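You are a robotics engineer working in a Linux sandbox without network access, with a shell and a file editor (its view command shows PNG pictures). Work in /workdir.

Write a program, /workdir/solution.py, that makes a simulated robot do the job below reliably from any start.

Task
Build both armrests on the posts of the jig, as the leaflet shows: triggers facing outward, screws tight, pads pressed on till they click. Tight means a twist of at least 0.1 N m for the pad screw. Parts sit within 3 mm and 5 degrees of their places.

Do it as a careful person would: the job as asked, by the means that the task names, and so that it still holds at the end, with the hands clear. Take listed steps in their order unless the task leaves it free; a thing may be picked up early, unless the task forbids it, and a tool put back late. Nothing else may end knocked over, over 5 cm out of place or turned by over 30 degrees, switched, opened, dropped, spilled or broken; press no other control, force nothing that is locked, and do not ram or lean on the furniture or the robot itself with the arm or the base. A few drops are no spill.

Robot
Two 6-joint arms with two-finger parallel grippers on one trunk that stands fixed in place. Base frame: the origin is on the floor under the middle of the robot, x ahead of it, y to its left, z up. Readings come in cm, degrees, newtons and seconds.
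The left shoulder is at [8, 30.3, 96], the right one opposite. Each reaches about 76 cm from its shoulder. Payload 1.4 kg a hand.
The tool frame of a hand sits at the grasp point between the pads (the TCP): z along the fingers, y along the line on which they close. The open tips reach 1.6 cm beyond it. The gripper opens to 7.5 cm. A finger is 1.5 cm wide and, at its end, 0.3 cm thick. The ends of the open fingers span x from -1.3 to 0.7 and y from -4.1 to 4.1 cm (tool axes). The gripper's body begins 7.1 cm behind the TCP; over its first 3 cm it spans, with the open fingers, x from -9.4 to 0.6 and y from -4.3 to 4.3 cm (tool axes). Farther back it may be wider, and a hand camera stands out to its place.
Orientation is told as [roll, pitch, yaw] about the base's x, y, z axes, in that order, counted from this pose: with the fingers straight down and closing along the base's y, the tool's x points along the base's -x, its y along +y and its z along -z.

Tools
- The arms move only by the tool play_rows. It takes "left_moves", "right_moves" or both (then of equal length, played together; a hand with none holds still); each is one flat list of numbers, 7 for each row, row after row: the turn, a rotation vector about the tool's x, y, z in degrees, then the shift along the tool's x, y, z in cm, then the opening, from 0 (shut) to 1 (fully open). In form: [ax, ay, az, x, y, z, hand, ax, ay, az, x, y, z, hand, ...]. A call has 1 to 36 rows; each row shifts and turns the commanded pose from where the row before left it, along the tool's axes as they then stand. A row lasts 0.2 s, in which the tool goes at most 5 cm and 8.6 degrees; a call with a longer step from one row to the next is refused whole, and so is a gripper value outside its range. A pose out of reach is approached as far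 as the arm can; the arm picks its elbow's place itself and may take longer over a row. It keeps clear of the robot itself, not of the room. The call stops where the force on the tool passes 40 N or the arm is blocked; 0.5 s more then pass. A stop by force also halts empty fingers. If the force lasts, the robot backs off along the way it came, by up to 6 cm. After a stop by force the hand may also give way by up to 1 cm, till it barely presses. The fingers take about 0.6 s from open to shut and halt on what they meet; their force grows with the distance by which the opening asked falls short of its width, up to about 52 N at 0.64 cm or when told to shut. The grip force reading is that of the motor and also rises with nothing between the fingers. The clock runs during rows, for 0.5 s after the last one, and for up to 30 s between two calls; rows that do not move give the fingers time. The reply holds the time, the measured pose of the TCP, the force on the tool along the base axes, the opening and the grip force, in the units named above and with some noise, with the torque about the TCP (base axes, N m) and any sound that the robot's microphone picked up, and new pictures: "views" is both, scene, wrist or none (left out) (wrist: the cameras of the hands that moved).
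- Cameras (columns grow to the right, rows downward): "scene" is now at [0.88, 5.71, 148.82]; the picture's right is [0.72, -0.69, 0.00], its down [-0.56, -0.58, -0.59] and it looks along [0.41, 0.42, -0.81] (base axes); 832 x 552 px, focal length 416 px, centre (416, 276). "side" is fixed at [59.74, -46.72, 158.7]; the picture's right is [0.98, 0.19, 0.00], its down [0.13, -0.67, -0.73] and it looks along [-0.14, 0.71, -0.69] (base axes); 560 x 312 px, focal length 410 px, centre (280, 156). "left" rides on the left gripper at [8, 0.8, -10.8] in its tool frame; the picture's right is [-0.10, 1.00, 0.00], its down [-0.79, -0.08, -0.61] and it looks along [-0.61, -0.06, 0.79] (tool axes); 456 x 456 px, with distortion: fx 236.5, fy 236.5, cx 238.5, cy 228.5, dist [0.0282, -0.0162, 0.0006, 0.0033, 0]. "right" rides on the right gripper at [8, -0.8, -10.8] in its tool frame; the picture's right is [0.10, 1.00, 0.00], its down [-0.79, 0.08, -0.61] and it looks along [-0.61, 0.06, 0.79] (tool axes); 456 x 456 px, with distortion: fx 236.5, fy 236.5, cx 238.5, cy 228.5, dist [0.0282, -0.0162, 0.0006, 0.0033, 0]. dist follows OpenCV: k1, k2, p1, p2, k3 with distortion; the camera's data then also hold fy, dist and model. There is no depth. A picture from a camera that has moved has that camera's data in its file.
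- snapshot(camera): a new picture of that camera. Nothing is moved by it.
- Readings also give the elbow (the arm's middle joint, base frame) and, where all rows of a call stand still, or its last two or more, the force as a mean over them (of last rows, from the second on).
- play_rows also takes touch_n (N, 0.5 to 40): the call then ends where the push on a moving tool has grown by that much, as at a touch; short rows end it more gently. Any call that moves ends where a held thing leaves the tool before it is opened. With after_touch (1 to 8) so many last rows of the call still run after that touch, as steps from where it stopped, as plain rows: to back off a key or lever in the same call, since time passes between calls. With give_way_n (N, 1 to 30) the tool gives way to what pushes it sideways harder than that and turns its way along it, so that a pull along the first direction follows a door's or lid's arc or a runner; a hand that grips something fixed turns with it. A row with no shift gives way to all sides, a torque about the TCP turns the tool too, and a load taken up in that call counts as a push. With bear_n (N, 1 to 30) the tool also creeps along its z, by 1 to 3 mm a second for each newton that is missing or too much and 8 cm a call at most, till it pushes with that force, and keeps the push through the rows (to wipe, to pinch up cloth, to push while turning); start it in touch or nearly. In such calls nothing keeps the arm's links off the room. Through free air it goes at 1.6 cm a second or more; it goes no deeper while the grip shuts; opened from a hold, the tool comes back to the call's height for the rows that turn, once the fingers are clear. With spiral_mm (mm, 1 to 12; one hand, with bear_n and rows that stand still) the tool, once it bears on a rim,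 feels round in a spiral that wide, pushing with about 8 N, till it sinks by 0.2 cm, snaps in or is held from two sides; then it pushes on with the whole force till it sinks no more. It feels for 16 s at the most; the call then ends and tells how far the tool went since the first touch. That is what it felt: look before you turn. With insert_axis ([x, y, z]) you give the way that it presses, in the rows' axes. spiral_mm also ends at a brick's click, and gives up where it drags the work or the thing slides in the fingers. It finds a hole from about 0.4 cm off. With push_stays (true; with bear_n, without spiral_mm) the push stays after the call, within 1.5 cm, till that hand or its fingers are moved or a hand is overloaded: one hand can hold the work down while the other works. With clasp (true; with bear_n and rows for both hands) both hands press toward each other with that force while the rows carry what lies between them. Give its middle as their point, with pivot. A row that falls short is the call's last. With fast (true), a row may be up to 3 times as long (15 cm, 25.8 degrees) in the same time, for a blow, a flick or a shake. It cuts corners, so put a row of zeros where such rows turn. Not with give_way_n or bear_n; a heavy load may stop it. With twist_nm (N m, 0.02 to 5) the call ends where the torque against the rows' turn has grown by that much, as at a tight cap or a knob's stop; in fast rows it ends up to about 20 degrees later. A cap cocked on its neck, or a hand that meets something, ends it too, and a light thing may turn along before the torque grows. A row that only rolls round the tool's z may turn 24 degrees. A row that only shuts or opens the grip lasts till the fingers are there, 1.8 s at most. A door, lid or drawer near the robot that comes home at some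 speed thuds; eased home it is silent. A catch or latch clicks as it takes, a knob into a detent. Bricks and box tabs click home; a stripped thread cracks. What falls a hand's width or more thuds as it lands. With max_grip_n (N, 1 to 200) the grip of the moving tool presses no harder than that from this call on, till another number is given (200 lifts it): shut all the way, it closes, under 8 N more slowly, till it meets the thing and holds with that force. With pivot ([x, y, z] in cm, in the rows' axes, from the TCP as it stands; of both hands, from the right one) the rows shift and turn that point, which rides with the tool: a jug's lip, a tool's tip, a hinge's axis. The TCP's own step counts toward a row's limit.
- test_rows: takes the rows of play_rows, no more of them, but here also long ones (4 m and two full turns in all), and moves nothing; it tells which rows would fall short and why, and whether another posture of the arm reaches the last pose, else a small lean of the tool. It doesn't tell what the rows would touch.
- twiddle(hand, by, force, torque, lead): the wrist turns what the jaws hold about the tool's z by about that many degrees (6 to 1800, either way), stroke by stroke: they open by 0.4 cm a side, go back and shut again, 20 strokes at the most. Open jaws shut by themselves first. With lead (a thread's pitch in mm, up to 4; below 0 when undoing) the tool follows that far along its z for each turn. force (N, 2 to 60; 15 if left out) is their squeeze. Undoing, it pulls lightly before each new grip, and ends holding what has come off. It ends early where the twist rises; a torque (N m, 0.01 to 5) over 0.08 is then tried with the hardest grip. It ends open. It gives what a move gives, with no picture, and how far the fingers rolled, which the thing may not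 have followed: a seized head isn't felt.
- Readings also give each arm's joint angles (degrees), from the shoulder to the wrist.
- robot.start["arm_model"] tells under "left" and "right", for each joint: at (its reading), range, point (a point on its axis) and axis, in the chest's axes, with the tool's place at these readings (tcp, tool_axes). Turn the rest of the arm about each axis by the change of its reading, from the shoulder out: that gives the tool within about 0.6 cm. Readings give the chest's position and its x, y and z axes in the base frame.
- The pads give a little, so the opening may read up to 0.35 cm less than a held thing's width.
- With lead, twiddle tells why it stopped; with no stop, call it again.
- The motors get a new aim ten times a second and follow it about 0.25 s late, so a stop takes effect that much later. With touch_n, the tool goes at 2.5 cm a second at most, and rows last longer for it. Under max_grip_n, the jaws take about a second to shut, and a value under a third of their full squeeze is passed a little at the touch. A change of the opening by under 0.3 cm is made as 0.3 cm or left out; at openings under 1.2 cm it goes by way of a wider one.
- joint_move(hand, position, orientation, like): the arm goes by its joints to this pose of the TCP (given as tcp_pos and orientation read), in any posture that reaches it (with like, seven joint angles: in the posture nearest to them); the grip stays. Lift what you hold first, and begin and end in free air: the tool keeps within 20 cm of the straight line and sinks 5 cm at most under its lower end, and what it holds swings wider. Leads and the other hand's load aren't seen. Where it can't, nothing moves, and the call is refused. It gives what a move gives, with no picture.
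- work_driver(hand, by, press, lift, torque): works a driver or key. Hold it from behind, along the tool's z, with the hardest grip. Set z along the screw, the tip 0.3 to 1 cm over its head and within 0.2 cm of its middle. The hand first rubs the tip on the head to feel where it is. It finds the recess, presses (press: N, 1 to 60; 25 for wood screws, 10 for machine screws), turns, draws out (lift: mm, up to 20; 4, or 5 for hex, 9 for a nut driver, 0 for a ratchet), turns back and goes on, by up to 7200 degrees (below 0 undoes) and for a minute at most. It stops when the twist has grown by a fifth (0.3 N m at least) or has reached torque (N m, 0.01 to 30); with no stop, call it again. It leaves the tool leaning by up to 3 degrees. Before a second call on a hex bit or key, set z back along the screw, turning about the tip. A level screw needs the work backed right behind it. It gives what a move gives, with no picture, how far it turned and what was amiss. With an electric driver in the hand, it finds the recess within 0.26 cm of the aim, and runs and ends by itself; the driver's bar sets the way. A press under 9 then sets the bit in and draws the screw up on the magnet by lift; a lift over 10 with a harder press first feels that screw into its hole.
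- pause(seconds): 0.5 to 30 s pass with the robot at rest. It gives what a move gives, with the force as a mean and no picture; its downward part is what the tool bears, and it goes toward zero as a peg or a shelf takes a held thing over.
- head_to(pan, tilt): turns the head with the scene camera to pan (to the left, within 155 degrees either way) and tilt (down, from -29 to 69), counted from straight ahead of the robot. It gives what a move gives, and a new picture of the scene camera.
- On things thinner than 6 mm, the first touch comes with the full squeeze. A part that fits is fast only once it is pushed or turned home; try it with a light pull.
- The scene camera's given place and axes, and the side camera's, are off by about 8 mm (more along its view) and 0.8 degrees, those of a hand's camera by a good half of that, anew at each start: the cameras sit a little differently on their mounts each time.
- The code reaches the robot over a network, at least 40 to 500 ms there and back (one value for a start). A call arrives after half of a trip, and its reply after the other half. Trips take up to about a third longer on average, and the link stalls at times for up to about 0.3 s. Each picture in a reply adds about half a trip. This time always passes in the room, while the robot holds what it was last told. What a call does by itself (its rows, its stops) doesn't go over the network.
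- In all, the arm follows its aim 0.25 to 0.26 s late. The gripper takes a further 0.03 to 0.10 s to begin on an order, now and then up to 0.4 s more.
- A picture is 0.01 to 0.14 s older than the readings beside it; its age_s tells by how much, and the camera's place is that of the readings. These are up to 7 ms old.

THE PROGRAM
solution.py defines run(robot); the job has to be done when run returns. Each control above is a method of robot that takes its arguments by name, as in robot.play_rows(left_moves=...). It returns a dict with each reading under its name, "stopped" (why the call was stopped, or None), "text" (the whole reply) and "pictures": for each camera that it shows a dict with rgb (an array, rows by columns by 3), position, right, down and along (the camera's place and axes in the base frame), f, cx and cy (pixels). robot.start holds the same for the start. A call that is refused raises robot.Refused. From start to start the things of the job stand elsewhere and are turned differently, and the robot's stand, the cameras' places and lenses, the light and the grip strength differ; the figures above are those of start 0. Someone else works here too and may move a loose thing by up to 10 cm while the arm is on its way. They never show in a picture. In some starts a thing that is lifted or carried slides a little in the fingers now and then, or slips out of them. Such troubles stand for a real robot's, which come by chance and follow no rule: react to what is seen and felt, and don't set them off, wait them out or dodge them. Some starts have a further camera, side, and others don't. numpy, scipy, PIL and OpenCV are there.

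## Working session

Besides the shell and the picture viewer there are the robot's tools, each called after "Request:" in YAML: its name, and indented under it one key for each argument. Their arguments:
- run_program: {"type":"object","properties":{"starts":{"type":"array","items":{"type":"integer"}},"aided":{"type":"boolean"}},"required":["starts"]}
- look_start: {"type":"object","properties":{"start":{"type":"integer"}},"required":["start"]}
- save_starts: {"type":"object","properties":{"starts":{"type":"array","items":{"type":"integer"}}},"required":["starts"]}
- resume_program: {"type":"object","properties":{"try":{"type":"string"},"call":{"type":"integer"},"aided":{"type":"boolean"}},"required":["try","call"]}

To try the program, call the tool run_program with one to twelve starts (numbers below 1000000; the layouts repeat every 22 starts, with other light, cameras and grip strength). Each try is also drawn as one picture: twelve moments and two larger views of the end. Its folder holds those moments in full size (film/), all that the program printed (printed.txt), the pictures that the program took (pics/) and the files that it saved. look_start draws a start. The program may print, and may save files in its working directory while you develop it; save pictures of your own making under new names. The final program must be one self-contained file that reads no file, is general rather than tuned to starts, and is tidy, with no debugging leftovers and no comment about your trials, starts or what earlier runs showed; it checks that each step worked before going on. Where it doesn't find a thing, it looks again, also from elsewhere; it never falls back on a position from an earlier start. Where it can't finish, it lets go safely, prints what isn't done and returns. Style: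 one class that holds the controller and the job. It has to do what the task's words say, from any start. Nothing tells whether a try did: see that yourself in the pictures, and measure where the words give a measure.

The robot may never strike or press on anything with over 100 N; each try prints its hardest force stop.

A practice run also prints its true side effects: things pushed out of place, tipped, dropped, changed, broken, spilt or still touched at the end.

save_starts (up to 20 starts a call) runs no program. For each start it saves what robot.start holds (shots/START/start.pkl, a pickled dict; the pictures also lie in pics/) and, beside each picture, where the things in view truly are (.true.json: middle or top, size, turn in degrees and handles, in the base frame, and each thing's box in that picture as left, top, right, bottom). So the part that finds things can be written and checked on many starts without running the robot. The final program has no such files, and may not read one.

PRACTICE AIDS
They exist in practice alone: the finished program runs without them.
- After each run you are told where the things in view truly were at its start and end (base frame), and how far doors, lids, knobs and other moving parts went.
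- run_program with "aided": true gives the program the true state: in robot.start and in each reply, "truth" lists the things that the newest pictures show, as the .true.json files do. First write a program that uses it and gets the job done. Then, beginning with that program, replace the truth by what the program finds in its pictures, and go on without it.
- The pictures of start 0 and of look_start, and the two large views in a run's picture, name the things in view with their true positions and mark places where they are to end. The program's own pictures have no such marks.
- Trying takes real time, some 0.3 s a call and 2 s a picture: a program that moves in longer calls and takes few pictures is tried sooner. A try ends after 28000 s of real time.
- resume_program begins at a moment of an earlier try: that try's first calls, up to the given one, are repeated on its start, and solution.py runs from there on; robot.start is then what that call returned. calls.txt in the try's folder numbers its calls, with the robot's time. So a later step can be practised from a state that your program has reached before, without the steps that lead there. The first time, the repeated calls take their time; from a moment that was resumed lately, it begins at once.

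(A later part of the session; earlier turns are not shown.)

Request:
run_program:
  starts: [13,14,15,16,17,18,19,20,21]
  aided: true

```text
start 13: the program ran to its end; ended at 237 s after 57 calls; force stops 0; side effects: none; picture: runs/016_start13/film.png
truly, at the start (base frame, cm): arm column middle [32.8, 16.0, 78.2], turned -30.0 degrees; height trigger middle [45.2, 38.1, 74.8], turned -15.0 degrees; trigger spring middle [53.3, 23.8, 74.9], turned -158.0 degrees; pad plate middle [42.1, 26.2, 74.5], turned -80.0 degrees; arm column middle [54.3, -9.3, 78.2], turned 112.0 degrees; height trigger middle [40.7, -6.6, 74.8], turned -25.0 degrees; trigger spring middle [45.8, -11.3, 74.9], turned -42.0 degrees; pad plate middle [53.6, -18.7, 74.5], turned -85.0 degrees; pad screw middle [34.0, -5.8, 74.4], turned 55.0 degrees; arm pad middle [54.3, 48.9, 75.4], turned 174.0 degrees; pad screw middle [36.7, 25.9, 74.7], turned -101.0 degrees; pad screw middle [47.4, 6.3, 74.4], turned 83.0 degrees; arm pad middle [48.7, -28.5, 75.4], turned -96.0 degrees; edge strip middle [54.1, -39.0, 74.4], turned -90.0 degrees; back slat middle [55.6, -44.0, 75.4], turned 0.0 degrees; back slat middle [55.6, -49.0, 75.4], turned 0.0 degrees
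truly, at the end (base frame, cm): arm column middle [32.8, 16.0, 78.2], turned -30.0 degrees; height trigger middle [45.2, 38.1, 74.8], turned -15.0 degrees; trigger spring middle [53.3, 23.8, 74.9], turned -158.0 degrees; pad plate middle [42.1, 26.2, 74.5], turned -80.0 degrees; arm column middle [54.3, -9.3, 78.2], turned 112.0 degrees; height trigger middle [40.7, -6.6, 74.8], turned -25.0 degrees; trigger spring middle [45.8, -11.3, 74.9], turned -42.0 degrees; pad plate middle [53.6, -18.7, 74.5], turned -85.0 degrees; arm pad middle [54.3, 48.9, 75.4], turned 174.0 degrees; arm pad middle [48.7, -28.5, 75.4], turned -96.0 degrees
truly, parts that move: way bar (green end pushed in: it drives in; red: o slides from -5 (shut) to 5 (open) mm: 5 at the start, 5 to 5 on the way, 5 at the end; electric cross screwdriver shaft turns from 0 (shut) to 360 (open) degrees: 0 at the start, 0 to 0 on the way, 0 at the end
left 154; right 124; 13 parts;

start 14: the program ran to its end; ended at 225 s after 59 calls; force stops 0; side effects: none; picture: runs/016_start14/film.png
truly, at the start (base frame, cm): arm column middle [54.2, 31.7, 78.2], turned -125.0 degrees; height trigger middle [42.3, 20.0, 74.8], turned -30.0 degrees; trigger spring middle [31.6, 13.2, 74.9], turned 105.0 degrees; pad plate middle [57.7, 21.4, 74.5], turned -102.0 degrees; arm column middle [57.4, -16.2, 78.2], turned 69.0 degrees; height trigger middle [43.8, -16.8, 74.8], turned 89.0 degrees; trigger spring middle [41.7, -26.1, 74.9], turned -49.0 degrees; pad plate middle [54.7, -25.4, 74.5], turned -86.0 degrees; pad screw middle [66.5, 13.4, 74.4], turned -91.0 degrees; pad screw middle [43.6, 14.0, 74.4], turned 78.0 degrees; arm pad middle [55.8, 49.9, 75.4], turned -115.0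 degrees; pad screw middle [38.6, -12.0, 74.4], turned -152.0 degrees; arm pad middle [40.0, -36.8, 75.4], turned 82.0 degrees; short gas lift middle [36.6, 76.5, 84.1], turned -90.0 degrees; edge strip middle [54.1, -44.0, 74.4], turned -90.0 degrees; back slat middle [55.6, -49.0, 75.4], turned 0.0 degrees
truly, at the end (base frame, cm): arm column middle [54.2, 31.7, 78.2], turned -125.0 degrees; height trigger middle [42.3, 20.0, 74.8], turned -30.0 degrees; trigger spring middle [31.6, 13.2, 74.9], turned 105.0 degrees; pad plate middle [57.7, 21.4, 74.5], turned -102.0 degrees; arm column middle [57.4, -16.2, 78.2], turned 69.0 degrees; height trigger middle [43.8, -16.8, 74.8], turned 89.0 degrees; trigger spring middle [41.7, -26.1, 74.9], turned -49.0 degrees; pad plate middle [54.7, -25.4, 74.5], turned -86.0 degrees; arm pad middle [55.8, 49.9, 75.4], turned -115.0 degrees; arm pad middle [40.0, -36.8, 75.4], turned 82.0 degrees
truly, parts that move: way bar (green end pushed in: it drives in; red: o slides from -5 (shut) to 5 (open) mm: 5 at the start, 5 to 5 on the way, 5 at the end; electric cross screwdriver shaft turns from 0 (shut) to 360 (open) degrees: 0 at the start, 0 to 0 on the way, 0 at the end
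left 141; right 135; 14 parts;

start 15: the program ran to its end; ended at 232 s after 60 calls; force stops 0; side effects: none; picture: runs/016_start15/film.png
truly, at the start (base frame, cm): arm column middle [53.0, 12.6, 78.2], turned -160.0 degrees; height trigger middle [28.6, 18.0, 74.8], turned -32.0 degrees; trigger spring middle [37.9, 25.6, 74.9], turned 23.0 degrees; pad plate middle [51.2, 24.0, 74.5], turned -90.0 degrees; arm column middle [44.3, -20.6, 78.2], turned 93.0 degrees; height trigger middle [31.6, -25.9, 74.8], turned 36.0 degrees; trigger spring middle [32.3, -20.9, 74.9], turned 37.0 degrees; pad plate middle [53.4, -29.0, 74.5], turned -87.0 degrees; pad screw middle [59.8, -19.1, 74.4], turned -14.0 degrees; pad screw middle [48.5, 3.3, 74.4], turned 9.0 degrees; arm pad middle [53.7, 39.2, 75.4], turned -43.0 degrees; pad screw middle [46.9, 23.7, 74.7], turned 77.0 degrees; pad screw middle [37.8, -15.6, 74.4], turned 172.0 degrees; arm pad middle [40.6, -40.0, 75.4], turned -109.0 degrees; short gas lift middle [36.6, 71.5, 84.1], turned -90.0 degrees; cross screwdriver middle [55.5, 70.2, 84.1], turned -90.0 degrees
truly, at the end (base frame, cm): arm column middle [53.0, 12.6, 78.2], turned -160.0 degrees; height trigger middle [28.6, 18.0, 74.8], turned -32.0 degrees; trigger spring middle [37.9, 25.6, 74.9], turned 23.0 degrees; pad plate middle [51.2, 24.0, 74.5], turned -90.0 degrees; arm column middle [44.3, -20.6, 78.2], turned 93.0 degrees; height trigger middle [31.6, -25.9, 74.8], turned 36.0 degrees; trigger spring middle [32.3, -20.9, 74.9], turned 37.0 degrees; pad plate middle [53.4, -29.0, 74.5], turned -87.0 degrees; arm pad middle [53.7, 39.2, 75.4], turned -43.0 degrees; pad screw middle [46.9, 23.7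, 74.7], turned 77.0 degrees; arm pad middle [40.6, -40.0, 75.4], turned -109.0 degrees
truly, parts that move: way bar (green end pushed in: it drives in; red: o slides from -5 (shut) to 5 (open) mm: 5 at the start, 5 to 5 on the way, 5 at the end; electric cross screwdriver shaft turns from 0 (shut) to 360 (open) degrees: 0 at the start, 0 to 0 on the way, 0 at the end
left 136; right 142; 14 parts; far screw [ 59.8 -19.1  74.4] 104;

start 16: the program ran to its end; ended at 227 s after 59 calls; force stops 0; side effects: none; picture: runs/016_start16/film.png
truly, at the start (base frame, cm): arm column middle [54.6, 29.1, 78.2], turned -65.0 degrees; height trigger middle [37.9, -3.2, 74.8], turned -99.0 degrees; trigger spring middle [33.1, 7.7, 74.9], turned 142.0 degrees; pad plate middle [38.0, 29.5, 74.5], turned 90.0 degrees; arm column middle [66.0, -0.7, 78.2], turned -72.0 degrees; height trigger middle [28.5, -21.0, 74.8], turned -66.0 degrees; trigger spring middle [46.3, -16.2, 74.9], turned 79.0 degrees; pad plate middle [55.8, -21.5, 74.5], turned -85.0 degrees; pad screw middle [32.4, -10.8, 74.4], turned 143.0 degrees; pad screw middle [58.2, -9.5, 74.4], turned 109.0 degrees; arm pad middle [59.0, 38.5, 75.4], turned -83.0 degrees; pad screw middle [43.0, -9.4, 74.4], turned 149.0 degrees; pad screw middle [42.7, 18.9, 74.4], turned 155.0 degrees; arm pad middle [60.8, -30.0, 75.4], turned 87.0 degrees; edge strip middle [54.1, -39.0, 74.4], turned -90.0 degrees; back slat middle [55.6, -44.0, 75.4], turned 0.0 degrees
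truly, at the end (base frame, cm): arm column middle [54.6, 29.1, 78.2], turned -65.0 degrees; height trigger middle [37.9, -3.2, 74.8], turned -99.0 degrees; trigger spring middle [35.7, 3.2, 74.9], turned 141.0 degrees; pad plate middle [38.0, 29.5, 74.5], turned 90.0 degrees; arm column middle [66.0, -0.7, 78.2], turned -72.0 degrees; height trigger middle [28.5, -21.0, 74.8], turned -66.0 degrees; trigger spring middle [46.3, -16.2, 74.9], turned 79.0 degrees; pad plate middle [55.8, -21.5, 74.5], turned -85.0 degrees; pad screw middle [32.4, -10.8, 74.4], turned 143.0 degrees; arm pad middle [59.0, 38.5, 75.4], turned -83.0 degrees; pad screw middle [42.7, 18.9, 74.4], turned 155.0 degrees; arm pad middle [60.8, -30.0, 75.4], turned 87.0 degrees
truly, parts that move: way bar (green end pushed in: it drives in; red: o slides from -5 (shut) to 5 (open) mm: 5 at the start, 5 to 5 on the way, 5 at the end; electric cross screwdriver shaft turns from 0 (shut) to 360 (open) degrees: 0 at the start, 0 to 0 on the way, 0 at the end
left 153; right 122; 14 parts;

start 17: the program crashed; ended at 0 s after 1 calls; force stops 0; side effects: none; picture: runs/016_start17/film.png
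truly, at the start (base frame, cm): arm column middle [58.3, 18.5, 78.2], turned 112.0 degrees; height trigger middle [36.2, 6.9, 74.8], turned -20.0 degrees; pad plate middle [36.8, 24.5, 74.5], turned -93.0 degrees; arm column middle [59.5, -18.9, 78.2], turned -171.0 degrees; height trigger middle [34.2, -30.4, 74.8], turned -33.0 degrees; trigger spring middle [44.5, -35.6, 74.9], turned 90.0 degrees; pad plate middle [56.1, -33.2, 74.5], turned -64.0 degrees; pad screw middle [41.4, 23.1, 75.1], turned 52.0 degrees; pad screw middle [38.6, -1.1, 74.4], turned -107.0 degrees; arm pad middle [47.4, 39.5, 75.4], turned -152.0 degrees; pad screw middle [43.0, -28.9, 74.4], turned -89.0 degrees; pad screw middle [47.5, 11.9, 74.4], turned 122.0 degrees; arm pad middle [37.9, -17.3, 75.4], turned 114.0 degrees; edge strip middle [54.1, -49.0, 74.4], turned -90.0 degrees; back slat middle [55.6, -54.0, 75.4], turned 0.0 degrees; back slat middle [55.6, -59.0, 75.4], turned 0.0 degrees
truly, at the end (base frame, cm): arm column middle [58.3, 18.5, 78.2], turned 112.0 degrees; height trigger middle [36.2, 6.9, 74.8], turned -20.0 degrees; pad plate middle [36.8, 24.5, 74.5], turned -93.0 degrees; arm column middle [59.5, -18.9, 78.2], turned -171.0 degrees; height trigger middle [34.2, -30.4, 74.8], turned -33.0 degrees; trigger spring middle [44.5, -35.6, 74.9], turned 90.0 degrees; pad plate middle [56.1, -33.2, 74.5], turned -64.0 degrees; pad screw middle [41.4, 23.1, 75.1], turned 52.0 degrees; pad screw middle [38.6, -1.1, 74.4], turned -107.0 degrees; arm pad middle [47.4, 39.5, 75.4], turned -152.0 degrees; pad screw middle [43.0, -28.9, 74.4], turned -89.0 degrees; pad screw middle [47.5, 11.9, 74.4], turned 122.0 degrees; arm pad middle [37.9, -17.3, 75.4], turned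 114.0 degrees; edge strip middle [54.1, -49.0, 74.4], turned -90.0 degrees; back slat middle [55.6, -54.0, 75.4], turned 0.0 degrees; back slat middle [55.6, -59.0, 75.4], turned 0.0 degrees
Traceback (most recent call last):
  File "/workdir/x2.py", line 11, in run
    for a in D.arms.values(): D.park(a)
                              ~~~~~~^^^
  File "SRC", line 756, in park
  File "SRC", line 675, in travel
  File "SRC", line 609, in drive
  File "/workdir/devb.py", line 17, in play
    d=super().play(arm,aims,**k);s.log[-1][3][arm.name]['aim']=arm.aim.copy();return d
  File "SRC", line 594, in play
  File "/workdir/devb.py", line 11, in call
    d=super().call(control,**k);s.n+=1
  File "SRC", line 508, in call
Refused: 1.0013333333333334 is not a number from 0 to 1

start 18: the program ran to its end; ended at 223 s after 57 calls; force stops 0; side effects: none; picture: runs/016_start18/film.png
truly, at the start (base frame, cm): arm column middle [42.8, 54.7, 78.2], turned -59.0 degrees; height trigger middle [27.1, 40.0, 74.8], turned 83.0 degrees; trigger spring middle [24.6, 48.5, 74.9], turned -162.0 degrees; pad plate middle [35.4, 57.8, 74.5], turned -49.0 degrees; arm column middle [61.9, 29.3, 78.2], turned -139.0 degrees; height trigger middle [51.9, 12.4, 74.8], turned 131.0 degrees; trigger spring middle [51.4, 21.3, 74.9], turned -9.0 degrees; pad plate middle [67.9, 17.9, 74.5], turned -40.0 degrees; arm pad middle [19.0, 68.9, 75.4], turned 148.0 degrees; pad screw middle [20.8, 33.7, 74.4], turned 34.0 degrees; pad screw middle [52.1, 6.1, 74.4], turned 134.0 degrees; arm pad middle [64.1, -0.5, 75.4], turned -57.0 degrees; electric cross screwdriver middle [69.8, 36.2, 89.9], turned -45.0 degrees
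truly, at the end (base frame, cm): arm column middle [42.8, 54.7, 78.2], turned -59.0 degrees; height trigger middle [27.1, 40.0, 74.8], turned 83.0 degrees; trigger spring middle [24.6, 48.5, 74.9], turned -162.0 degrees; pad plate middle [35.4, 57.8, 74.5], turned -49.0 degrees; arm column middle [61.9, 29.3, 78.2], turned -139.0 degrees; height trigger middle [51.9, 12.4, 74.8], turned 131.0 degrees; pad plate middle [67.9, 17.9, 74.5], turned -40.0 degrees; pad screw middle [55.4, 46.5, 74.4], turned 69.0 degrees; arm pad middle [19.0, 68.9, 75.4], turned 148.0 degrees; arm pad middle [64.1, -0.5, 75.4], turned -57.0 degrees; short gas lift middle [-17.6, 76.4, 84.1], turned -45.0 degrees; electric cross screwdriver middle [-9.4, 94.9, 89.9], turned -45.0 degrees; plate screw middle [-26.9, 81.3, 75.8], turned -45.0 degrees; plate screw middle [-24.5, 83.7, 75.8], turned -45.0 degrees
truly, parts that move: way bar (green end pushed in: it drives in; red: o slides from -5 (shut) to 5 (open) mm: 5 at the start, 5 to 5 on the way, 5 at the end; electric cross screwdriver shaft turns from 0 (shut) to 360 (open) degrees: 0 at the start, 0 to 0 on the way, 0 at the end
left 179; right 46; 12 parts;

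start 19: the program ran to its end; ended at 231 s after 60 calls; force stops 0; side effects: none; picture: runs/016_start19/film.png
truly, at the start (base frame, cm): arm column middle [49.5, 39.4, 78.2], turned -4.0 degrees; height trigger middle [34.6, 22.5, 74.8], turned 14.0 degrees; trigger spring middle [48.1, -6.7, 74.9], turned 94.0 degrees; pad plate middle [61.2, 22.3, 74.5], turned -94.0 degrees; arm column middle [66.5, 2.7, 78.2], turned -164.0 degrees; height trigger middle [33.0, -0.1, 74.8], turned 43.0 degrees; trigger spring middle [53.7, -45.3, 74.9], turned 122.0 degrees; pad plate middle [48.3, -27.9, 74.5], turned -95.0 degrees; pad screw middle [42.8, 7.9, 74.4], turned 46.0 degrees; pad screw middle [57.1, -20.2, 74.4], turned -56.0 degrees; arm pad middle [64.6, 39.9, 75.4], turned 11.0 degrees; pad screw middle [36.8, -14.0, 74.4], turned -141.0 degrees; pad screw middle [38.6, 18.4, 74.4], turned 140.0 degrees; arm pad middle [49.7, -36.8, 75.4], turned 90.0 degrees; electric cross screwdriver middle [70.0, -18.8, 89.9], turned -90.0 degrees; cross screwdriver middle [70.0, -27.3, 84.1], turned -90.0 degrees
truly, at the end (base frame, cm): arm column middle [49.5, 39.4, 78.2], turned -4.0 degrees; height trigger middle [34.6, 22.5, 74.8], turned 14.0 degrees; trigger spring middle [48.1, -6.7, 74.9], turned 94.0 degrees; pad plate middle [61.2, 22.3, 74.5], turned -94.0 degrees; arm column middle [66.5, 2.7, 78.2], turned -164.0 degrees; height trigger middle [33.0, -0.1, 74.8], turned 43.0 degrees; trigger spring middle [53.7, -45.3, 74.9], turned 122.0 degrees; pad plate middle [48.3, -27.9, 74.5], turned -95.0 degrees; arm pad middle [64.6, 39.9, 75.4], turned 11.0 degrees; pad screw middle [36.8, -14.0, 74.4], turned -141.0 degrees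; pad screw middle [38.6, 18.4, 74.4], turned 140.0 degrees; arm pad middle [49.7, -36.8, 75.4], turned 90.0 degrees
truly, parts that move: way bar (green end pushed in: it drives in; red: o slides from -5 (shut) to 5 (open) mm: 5 at the start, 5 to 5 on the way, 5 at the end; electric cross screwdriver shaft turns from 0 (shut) to 360 (open) degrees: 0 at the start, 0 to 0 on the way, 0 at the end
left 135; right 144; 14 parts;

start 20: the program crashed; ended at 186 s after 49 calls; force stops 0; side effects: none; picture: runs/016_start20/film.png
truly, at the start (base frame, cm): arm column middle [58.1, 15.9, 78.2], turned 70.0 degrees; height trigger middle [46.6, 5.9, 74.8], turned -129.0 degrees; trigger spring middle [35.9, -17.0, 74.9], turned 69.0 degrees; pad plate middle [38.2, 17.0, 74.5], turned -21.0 degrees; arm column middle [34.9, -24.5, 78.2], turned 6.0 degrees; height trigger middle [37.2, 3.9, 74.8], turned 120.0 degrees; trigger spring middle [27.1, -22.5, 74.9], turned 118.0 degrees; pad plate middle [53.8, -27.9, 74.5], turned -62.0 degrees; pad screw middle [42.1, -24.4, 74.4], turned 158.0 degrees; pad screw middle [24.1, -29.8, 74.4], turned 137.0 degrees; arm pad middle [47.1, 39.8, 75.4], turned -120.0 degrees; pad screw middle [42.4, -20.6, 74.4], turned 77.0 degrees; pad screw middle [23.1, -22.0, 74.4], turned 115.0 degrees; arm pad middle [44.6, -44.1, 75.4], turned -113.0 degrees; short gas lift middle [36.6, 66.5, 84.1], turned -90.0 degrees; cross screwdriver middle [55.5, 65.2, 84.1], turned -90.0 degrees
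truly, at the end (base frame, cm): arm column middle [58.1, 15.9, 78.2], turned 70.0 degrees; height trigger middle [46.6, 5.9, 74.8], turned -129.0 degrees; trigger spring middle [35.9, -17.0, 74.9], turned 69.0 degrees; pad plate middle [38.2, 17.0, 74.5], turned -21.0 degrees; arm column middle [34.9, -24.5, 78.2], turned 6.0 degrees; height trigger middle [37.2, 3.9, 74.8], turned 120.0 degrees; trigger spring middle [27.1, -22.5, 74.9], turned 118.0 degrees; pad plate middle [53.8, -27.9, 74.5], turned -62.0 degrees; pad screw middle [42.1, -24.4, 74.4], turned 158.0 degrees; pad screw middle [24.1, -29.8, 74.4], turned 137.0 degrees; arm pad middle [47.1, 39.8, 75.4], turned -120.0 degrees; pad screw middle [23.1, -22.0, 74.4], turned 115.0 degrees; arm pad middle [44.6, -44.1, 75.4], turned -113.0 degrees; electric cross screwdriver middle [70.0, -23.8, 89.9], turned -90.0 degrees
truly, parts that move: way bar (green end pushed in: it drives in; red: o slides from -5 (shut) to 5 (open) mm: 5 at the start, 5 to 5 on the way, 5 at the end; electric cross screwdriver shaft turns from 0 (shut) to 360 (open) degrees: 0 at the start, 0 to 0 on the way, 0 at the end
left 116; right 150; 14 parts; Traceback (most recent call last):
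  File "<frozen runpy>", line 203, in _run_module_as_main
  File "<frozen runpy>", line 88, in _run_code
  File "/workdir/x2.py", line 39, in run
    D.travel(a,spread(D,eyes,q,a,c,taken),hold=2,views='wrist');D.mark('part',a.name,b.kind,t)
    ~~~~~~~~^^^^^^^^^^^^^^^^^^^^^^^^^^^^^^^^^^^^^^^^^^^^^^^^^^^
  File "SRC", line 677, in travel
devb.Trouble: the right arm was stopped: out of reach

start 21: the program ran to its end; ended at 232 s after 59 calls; force stops 0; side effects: none; picture: runs/016_start21/film.png
truly, at the start (base frame, cm): arm column middle [32.5, 24.0, 78.2], turned 176.0 degrees; height trigger middle [40.8, 31.3, 74.8], turned -73.0 degrees; trigger spring middle [50.9, 33.9, 74.9], turned 138.0 degrees; pad plate middle [49.3, 42.0, 74.5], turned -87.0 degrees; arm column middle [58.8, -3.2, 78.2], turned -113.0 degrees; height trigger middle [35.0, 9.9, 74.8], turned -79.0 degrees; trigger spring middle [50.5, -2.1, 74.9], turned -106.0 degrees; pad plate middle [36.6, -17.3, 74.5], turned -168.0 degrees; pad screw middle [28.9, 35.7, 74.4], turned 45.0 degrees; pad screw middle [65.4, 16.9, 74.4], turned 120.0 degrees; arm pad middle [39.7, 60.0, 75.4], turned -169.0 degrees; pad screw middle [63.7, 20.2, 74.4], turned -100.0 degrees; pad screw middle [47.2, -8.5, 74.4], turned 124.0 degrees; arm pad middle [60.7, -21.3, 75.4], turned -78.0 degrees; back slat middle [55.6, -39.0, 75.4], turned 0.0 degrees; back slat middle [55.6, -44.0, 75.4], turned 0.0 degrees
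truly, at the end (base frame, cm): arm column middle [32.5, 24.0, 78.2], turned 176.0 degrees; height trigger middle [40.8, 31.3, 74.8], turned -73.0 degrees; trigger spring middle [50.9, 33.9, 74.9], turned 138.0 degrees; pad plate middle [49.3, 42.0, 74.5], turned -87.0 degrees; arm column middle [58.8, -3.2, 78.2], turned -113.0 degrees; height trigger middle [35.0, 9.9, 74.8], turned -79.0 degrees; trigger spring middle [50.5, -2.1, 74.9], turned -106.0 degrees; pad plate middle [36.6, -17.3, 74.5], turned -168.0 degrees; pad screw middle [28.9, 35.7, 74.4], turned 45.0 degrees; arm pad middle [39.7, 60.0, 75.4], turned -169.0 degrees; pad screw middle [47.2, -8.5, 74.4], turned 124.0 degrees; arm pad middle [60.7, -21.3, 75.4], turned -78.0 degrees
truly, parts that move: way bar (green end pushed in: it drives in; red: o slides from -5 (shut) to 5 (open) mm: 5 at the start, 5 to 5 on the way, 5 at the end; electric cross screwdriver shaft turns from 0 (shut) to 360 (open) degrees: 0 at the start, 0 to 0 on the way, 0 at the end
left 175; right 84; 14 parts;
```

```bash
cd /workdir; ls; wc -l src/*.py; cat src/a_geo.py
```

```text
__pycache__
ba1.pkl
ba1.py
ba2.py
dev.py
devb.py
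dv.py
e1.py
e2.py
e3.py
e4.py
e5.py
err1.py
err2.py
fg1.py
fg2.py
hy.py
kin.py
lp.py
off.py
pics
runs
sheet.py
shots
solution.py
src
start0
t1.py
t2.py
t3.py
t4.py
t5.py
tab.py
trk0.py
v
vis0.py
x1.py
x2.py
  166 src/a_geo.py
   62 src/b1_shapes.py
   71 src/b2_models.py
  189 src/b3_vision.py
  221 src/c_motion.py
   68 src/d_look.py
   62 src/e_plan.py
  839 total
import itertools
from types import SimpleNamespace as Record

import cv2
import numpy as np
from scipy.spatial import ConvexHull
from scipy.spatial.transform import Rotation

# ---------------------------------------------------------------- poses (cm, degrees, 4 x 4 matrices)

X, Y, Z = range(3)
TABLE = 74.0


def rot(axis, degrees):
    a = np.radians(np.asarray(degrees, float))
    pose = np.zeros(a.shape + (4, 4)) + np.eye(4)
    i, j = (axis + 1) % 3, (axis + 2) % 3
    pose[..., i, i] = pose[..., j, j] = np.cos(a)
    pose[..., j, i], pose[..., i, j] = np.sin(a), -np.sin(a)
    return pose


def shift(x=0.0, y=0.0, z=0.0):
    p = np.stack(np.broadcast_arrays(x, y, z), -1)
    pose = np.zeros(p.shape[:-1] + (4, 4)) + np.eye(4)
    pose[..., :3, 3] = p
    return pose


def flat(x, y, yaw, z=TABLE):
    return shift(x, y, z) @ rot(Z, yaw)


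def inv(pose):
    return np.linalg.inv(pose)


def apply(pose, points):
    points = np.asarray(points, float)
    if points.ndim == 1:
        return pose[..., :3, :3] @ points + pose[..., :3, 3]
    return points @ np.swapaxes(pose[..., :3, :3], -1, -2) + pose[..., None, :3, 3]


def from_step(step):
    """The pose of six numbers: a shift and a rotation vector."""
    pose = shift(*step[:3])
    pose[:3, :3] = cv2.Rodrigues(np.radians(step[3:]))[0]
    return pose


def to_step(pose):
    return np.r_[pose[:3, 3], Rotation.from_matrix(pose[:3, :3]).as_rotvec(degrees=True)]


def yaw_of(pose):
    return np.degrees(np.arctan2(pose[..., 1, 0], pose[..., 0, 0]))


def norm(v):
    return np.linalg.norm(v, axis=-1)


def unit(v):
    return v / (norm(v)[..., None] + 1e-12)


# ---------------------------------------------------------------- the arms

SIDES = {'left': 1, 'right': -1}
LIMITS = np.array([[-140, 165], [-85, 115], [16, 172], [-85, 85], [5, 175], [-115, 115]], float)
FINGERS_DOWN = np.diag([-1.0, 1.0, -1.0, 1.0])
FULL_OPENING = 7.5
FRICTION_PLAY = np.array([0.25, 0.85, 0.2, 0.45, 0.35, 0.3])


def link_poses(side, q):
    """Poses of upper arm, forearm, wrist and tool for joint angles q (..., 6)."""
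    q = np.moveaxis(np.asarray(q, float), -1, 0)
    upper = shift(6, 30 * side, 96) @ rot(Z, -side * q[0]) @ shift(x=2) @ rot(Y, q[1])
    fore = upper @ shift(z=26.4) @ rot(Y, q[2])
    wrist = fore @ shift(-6, 0, 24.5) @ rot(Y, q[3])
    tool = wrist @ shift(z=7.4) @ rot(X, side * (90 - q[4])) @ rot(Z, -side * q[5]) @ shift(4.4, 0, 16.63)
    return upper, fore, wrist, tool


def forward(side, q):
    return link_poses(side, q)[3]


def inverse(side, tool):
    """Joint angles for tool poses (..., 4, 4); nan where the arm is too short."""
    wrist = apply(tool, [-4.4, 0, -16.63]) - [6, 30 * side, 96]
    heading = np.degrees(np.arctan2(wrist[..., 1], wrist[..., 0]))
    local = rot(Z, -heading) @ tool
    pitch = np.degrees(np.arctan2(local[..., 0, 2], local[..., 2, 2])) % 360
    lean = -np.degrees(np.arcsin(np.clip(local[..., 1, 2], -1, 1)))
    roll = yaw_of(rot(X, -lean) @ rot(Y, -pitch) @ local)
    out = np.hypot(wrist[..., 0], wrist[..., 1]) - 2 - 7.4 * np.sin(np.radians(pitch))
    up = wrist[..., 2] - 7.4 * np.cos(np.radians(pitch))
    upper, fore = 26.4, np.hypot(6, 24.5)
    cosine = (out ** 2 + up ** 2 - upper ** 2 - fore ** 2) / (2 * upper * fore)
    bend = np.arccos(np.where(abs(cosine) <= 1, cosine, np.nan))
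    shoulder = np.degrees(np.arctan2(out, up) - np.arctan2(fore * np.sin(bend), upper + fore * np.cos(bend)))
    elbow = np.degrees(bend + np.arctan2(6, 24.5))
    return np.stack([-side * heading, shoulder, elbow, pitch - shoulder - elbow, 90 - side * lean, -side * roll], -1)


def joint_room(q):
    """Degrees left to the nearest joint limit or to the straight elbow; negative if out of reach."""
    room = np.minimum(q - LIMITS[:, 0], LIMITS[:, 1] - q) - [0, 0, 8, 0, 0, 0]
    return np.nan_to_num(room.min(-1), nan=-99)


def beads(a, b, count, radius):
    return np.c_[np.linspace(a, b, count), np.full(count, radius)]


def finger_beads():
    """Points on one shut finger; its thickness grows along y."""
    levels = [1.55, 1.1, 0.6, 0, -0.9, -1.8, -3.3, -4.5, -5.1, -6.6]
    backs = [-0.45, -0.85, -1.25, -1.75, -2.5, -3.3, -5, -7, -9.4, -9.4]
    thick = [0.3, 0.37, 0.45, 0.55, 0.8, 1.1, 1.55, 2.0, 2.2, 2.2]
    return np.vstack([beads([0.65, y, z], [back, y, z], int(2 + (0.65 - back) / 2.2), 0)
                      for z, back, t in zip(levels, backs, thick) for y in (0, t)])


FINGER = finger_beads()
PALM = np.vstack([beads([x, -3.4, -7.9], [x, 3.4, -7.9], 4, 1.1) for x in (-0.3, -3, -5.8, -8.6)] + [
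    beads([-4.4, 0, -11], [-4.4, 0, -17.5], 3, 3.4), beads([-8.4, -1, -10], [-8.4, 1, -10], 2, 1.5),
    beads([0, 0, -12.1], [6, 0, -12.1], 4, 1.0), beads([8.7, -0.6, -12], [8.7, 0.6, -12], 2, 1.9)])
ARM = [beads([0, 0, 8], [0, 0, 26.4], 4, 4.8), beads([-5, 0, 4], [-6, 0, 24.5], 5, 4.2),
       beads([0, 0, 4], [0, 0, 7.4], 2, 4.2)]


def hand_beads(opening):
    finger = FINGER + [0, opening / 2, 0, 0]
    return np.vstack([finger, finger * [1, -1, 1, 1], PALM])


def place_beads(pose, spheres):
    centres = apply(pose, spheres[:, :3])
    return np.concatenate([centres, np.broadcast_to(spheres[:, 3:], centres.shape[:-1] + (1,))], -1)


def box_gap(spheres, frames, halves):
    """Least gap between spheres (..., n, 4) and boxes, given by inverse poses and half sizes."""
    gap = np.full(spheres.shape[:-2], 99.0)
    low, high = spheres.reshape(-1, 4).min(0), spheres.reshape(-1, 4).max(0)
    for frame, half in zip(frames, halves):
        centre = -frame[:3, 3] @ frame[:3, :3]
        reach = half @ abs(frame[:3, :3]) + high[3] + 4
        if (centre + reach > low[:3]).all() and (centre - reach < high[:3]).all():
            d = abs(spheres[..., :3] @ frame[:3, :3].T + frame[:3, 3]) - half
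            gap = np.minimum(gap, (norm(np.maximum(d, 0)) + np.minimum(d.max(-1), 0) - spheres[..., 3]).min(-1))
    return gap


def pinch(x, y, low, heading, tilt):
    """A tool pose with a level closing line, the fingertips over (x, y) and their lowest corner at low."""
    pose = rot(Z, heading) @ rot(Y, -tilt) @ FINGERS_DOWN
    middle = apply(pose, [0.1, 0, 1.1])
    lowest = apply(pose, [[0.65, 0, 1.55], [-0.45, 0, 1.55]])[:, 2].min()
    return shift(x - middle[0], y - middle[1], low - lowest) @ pose
```

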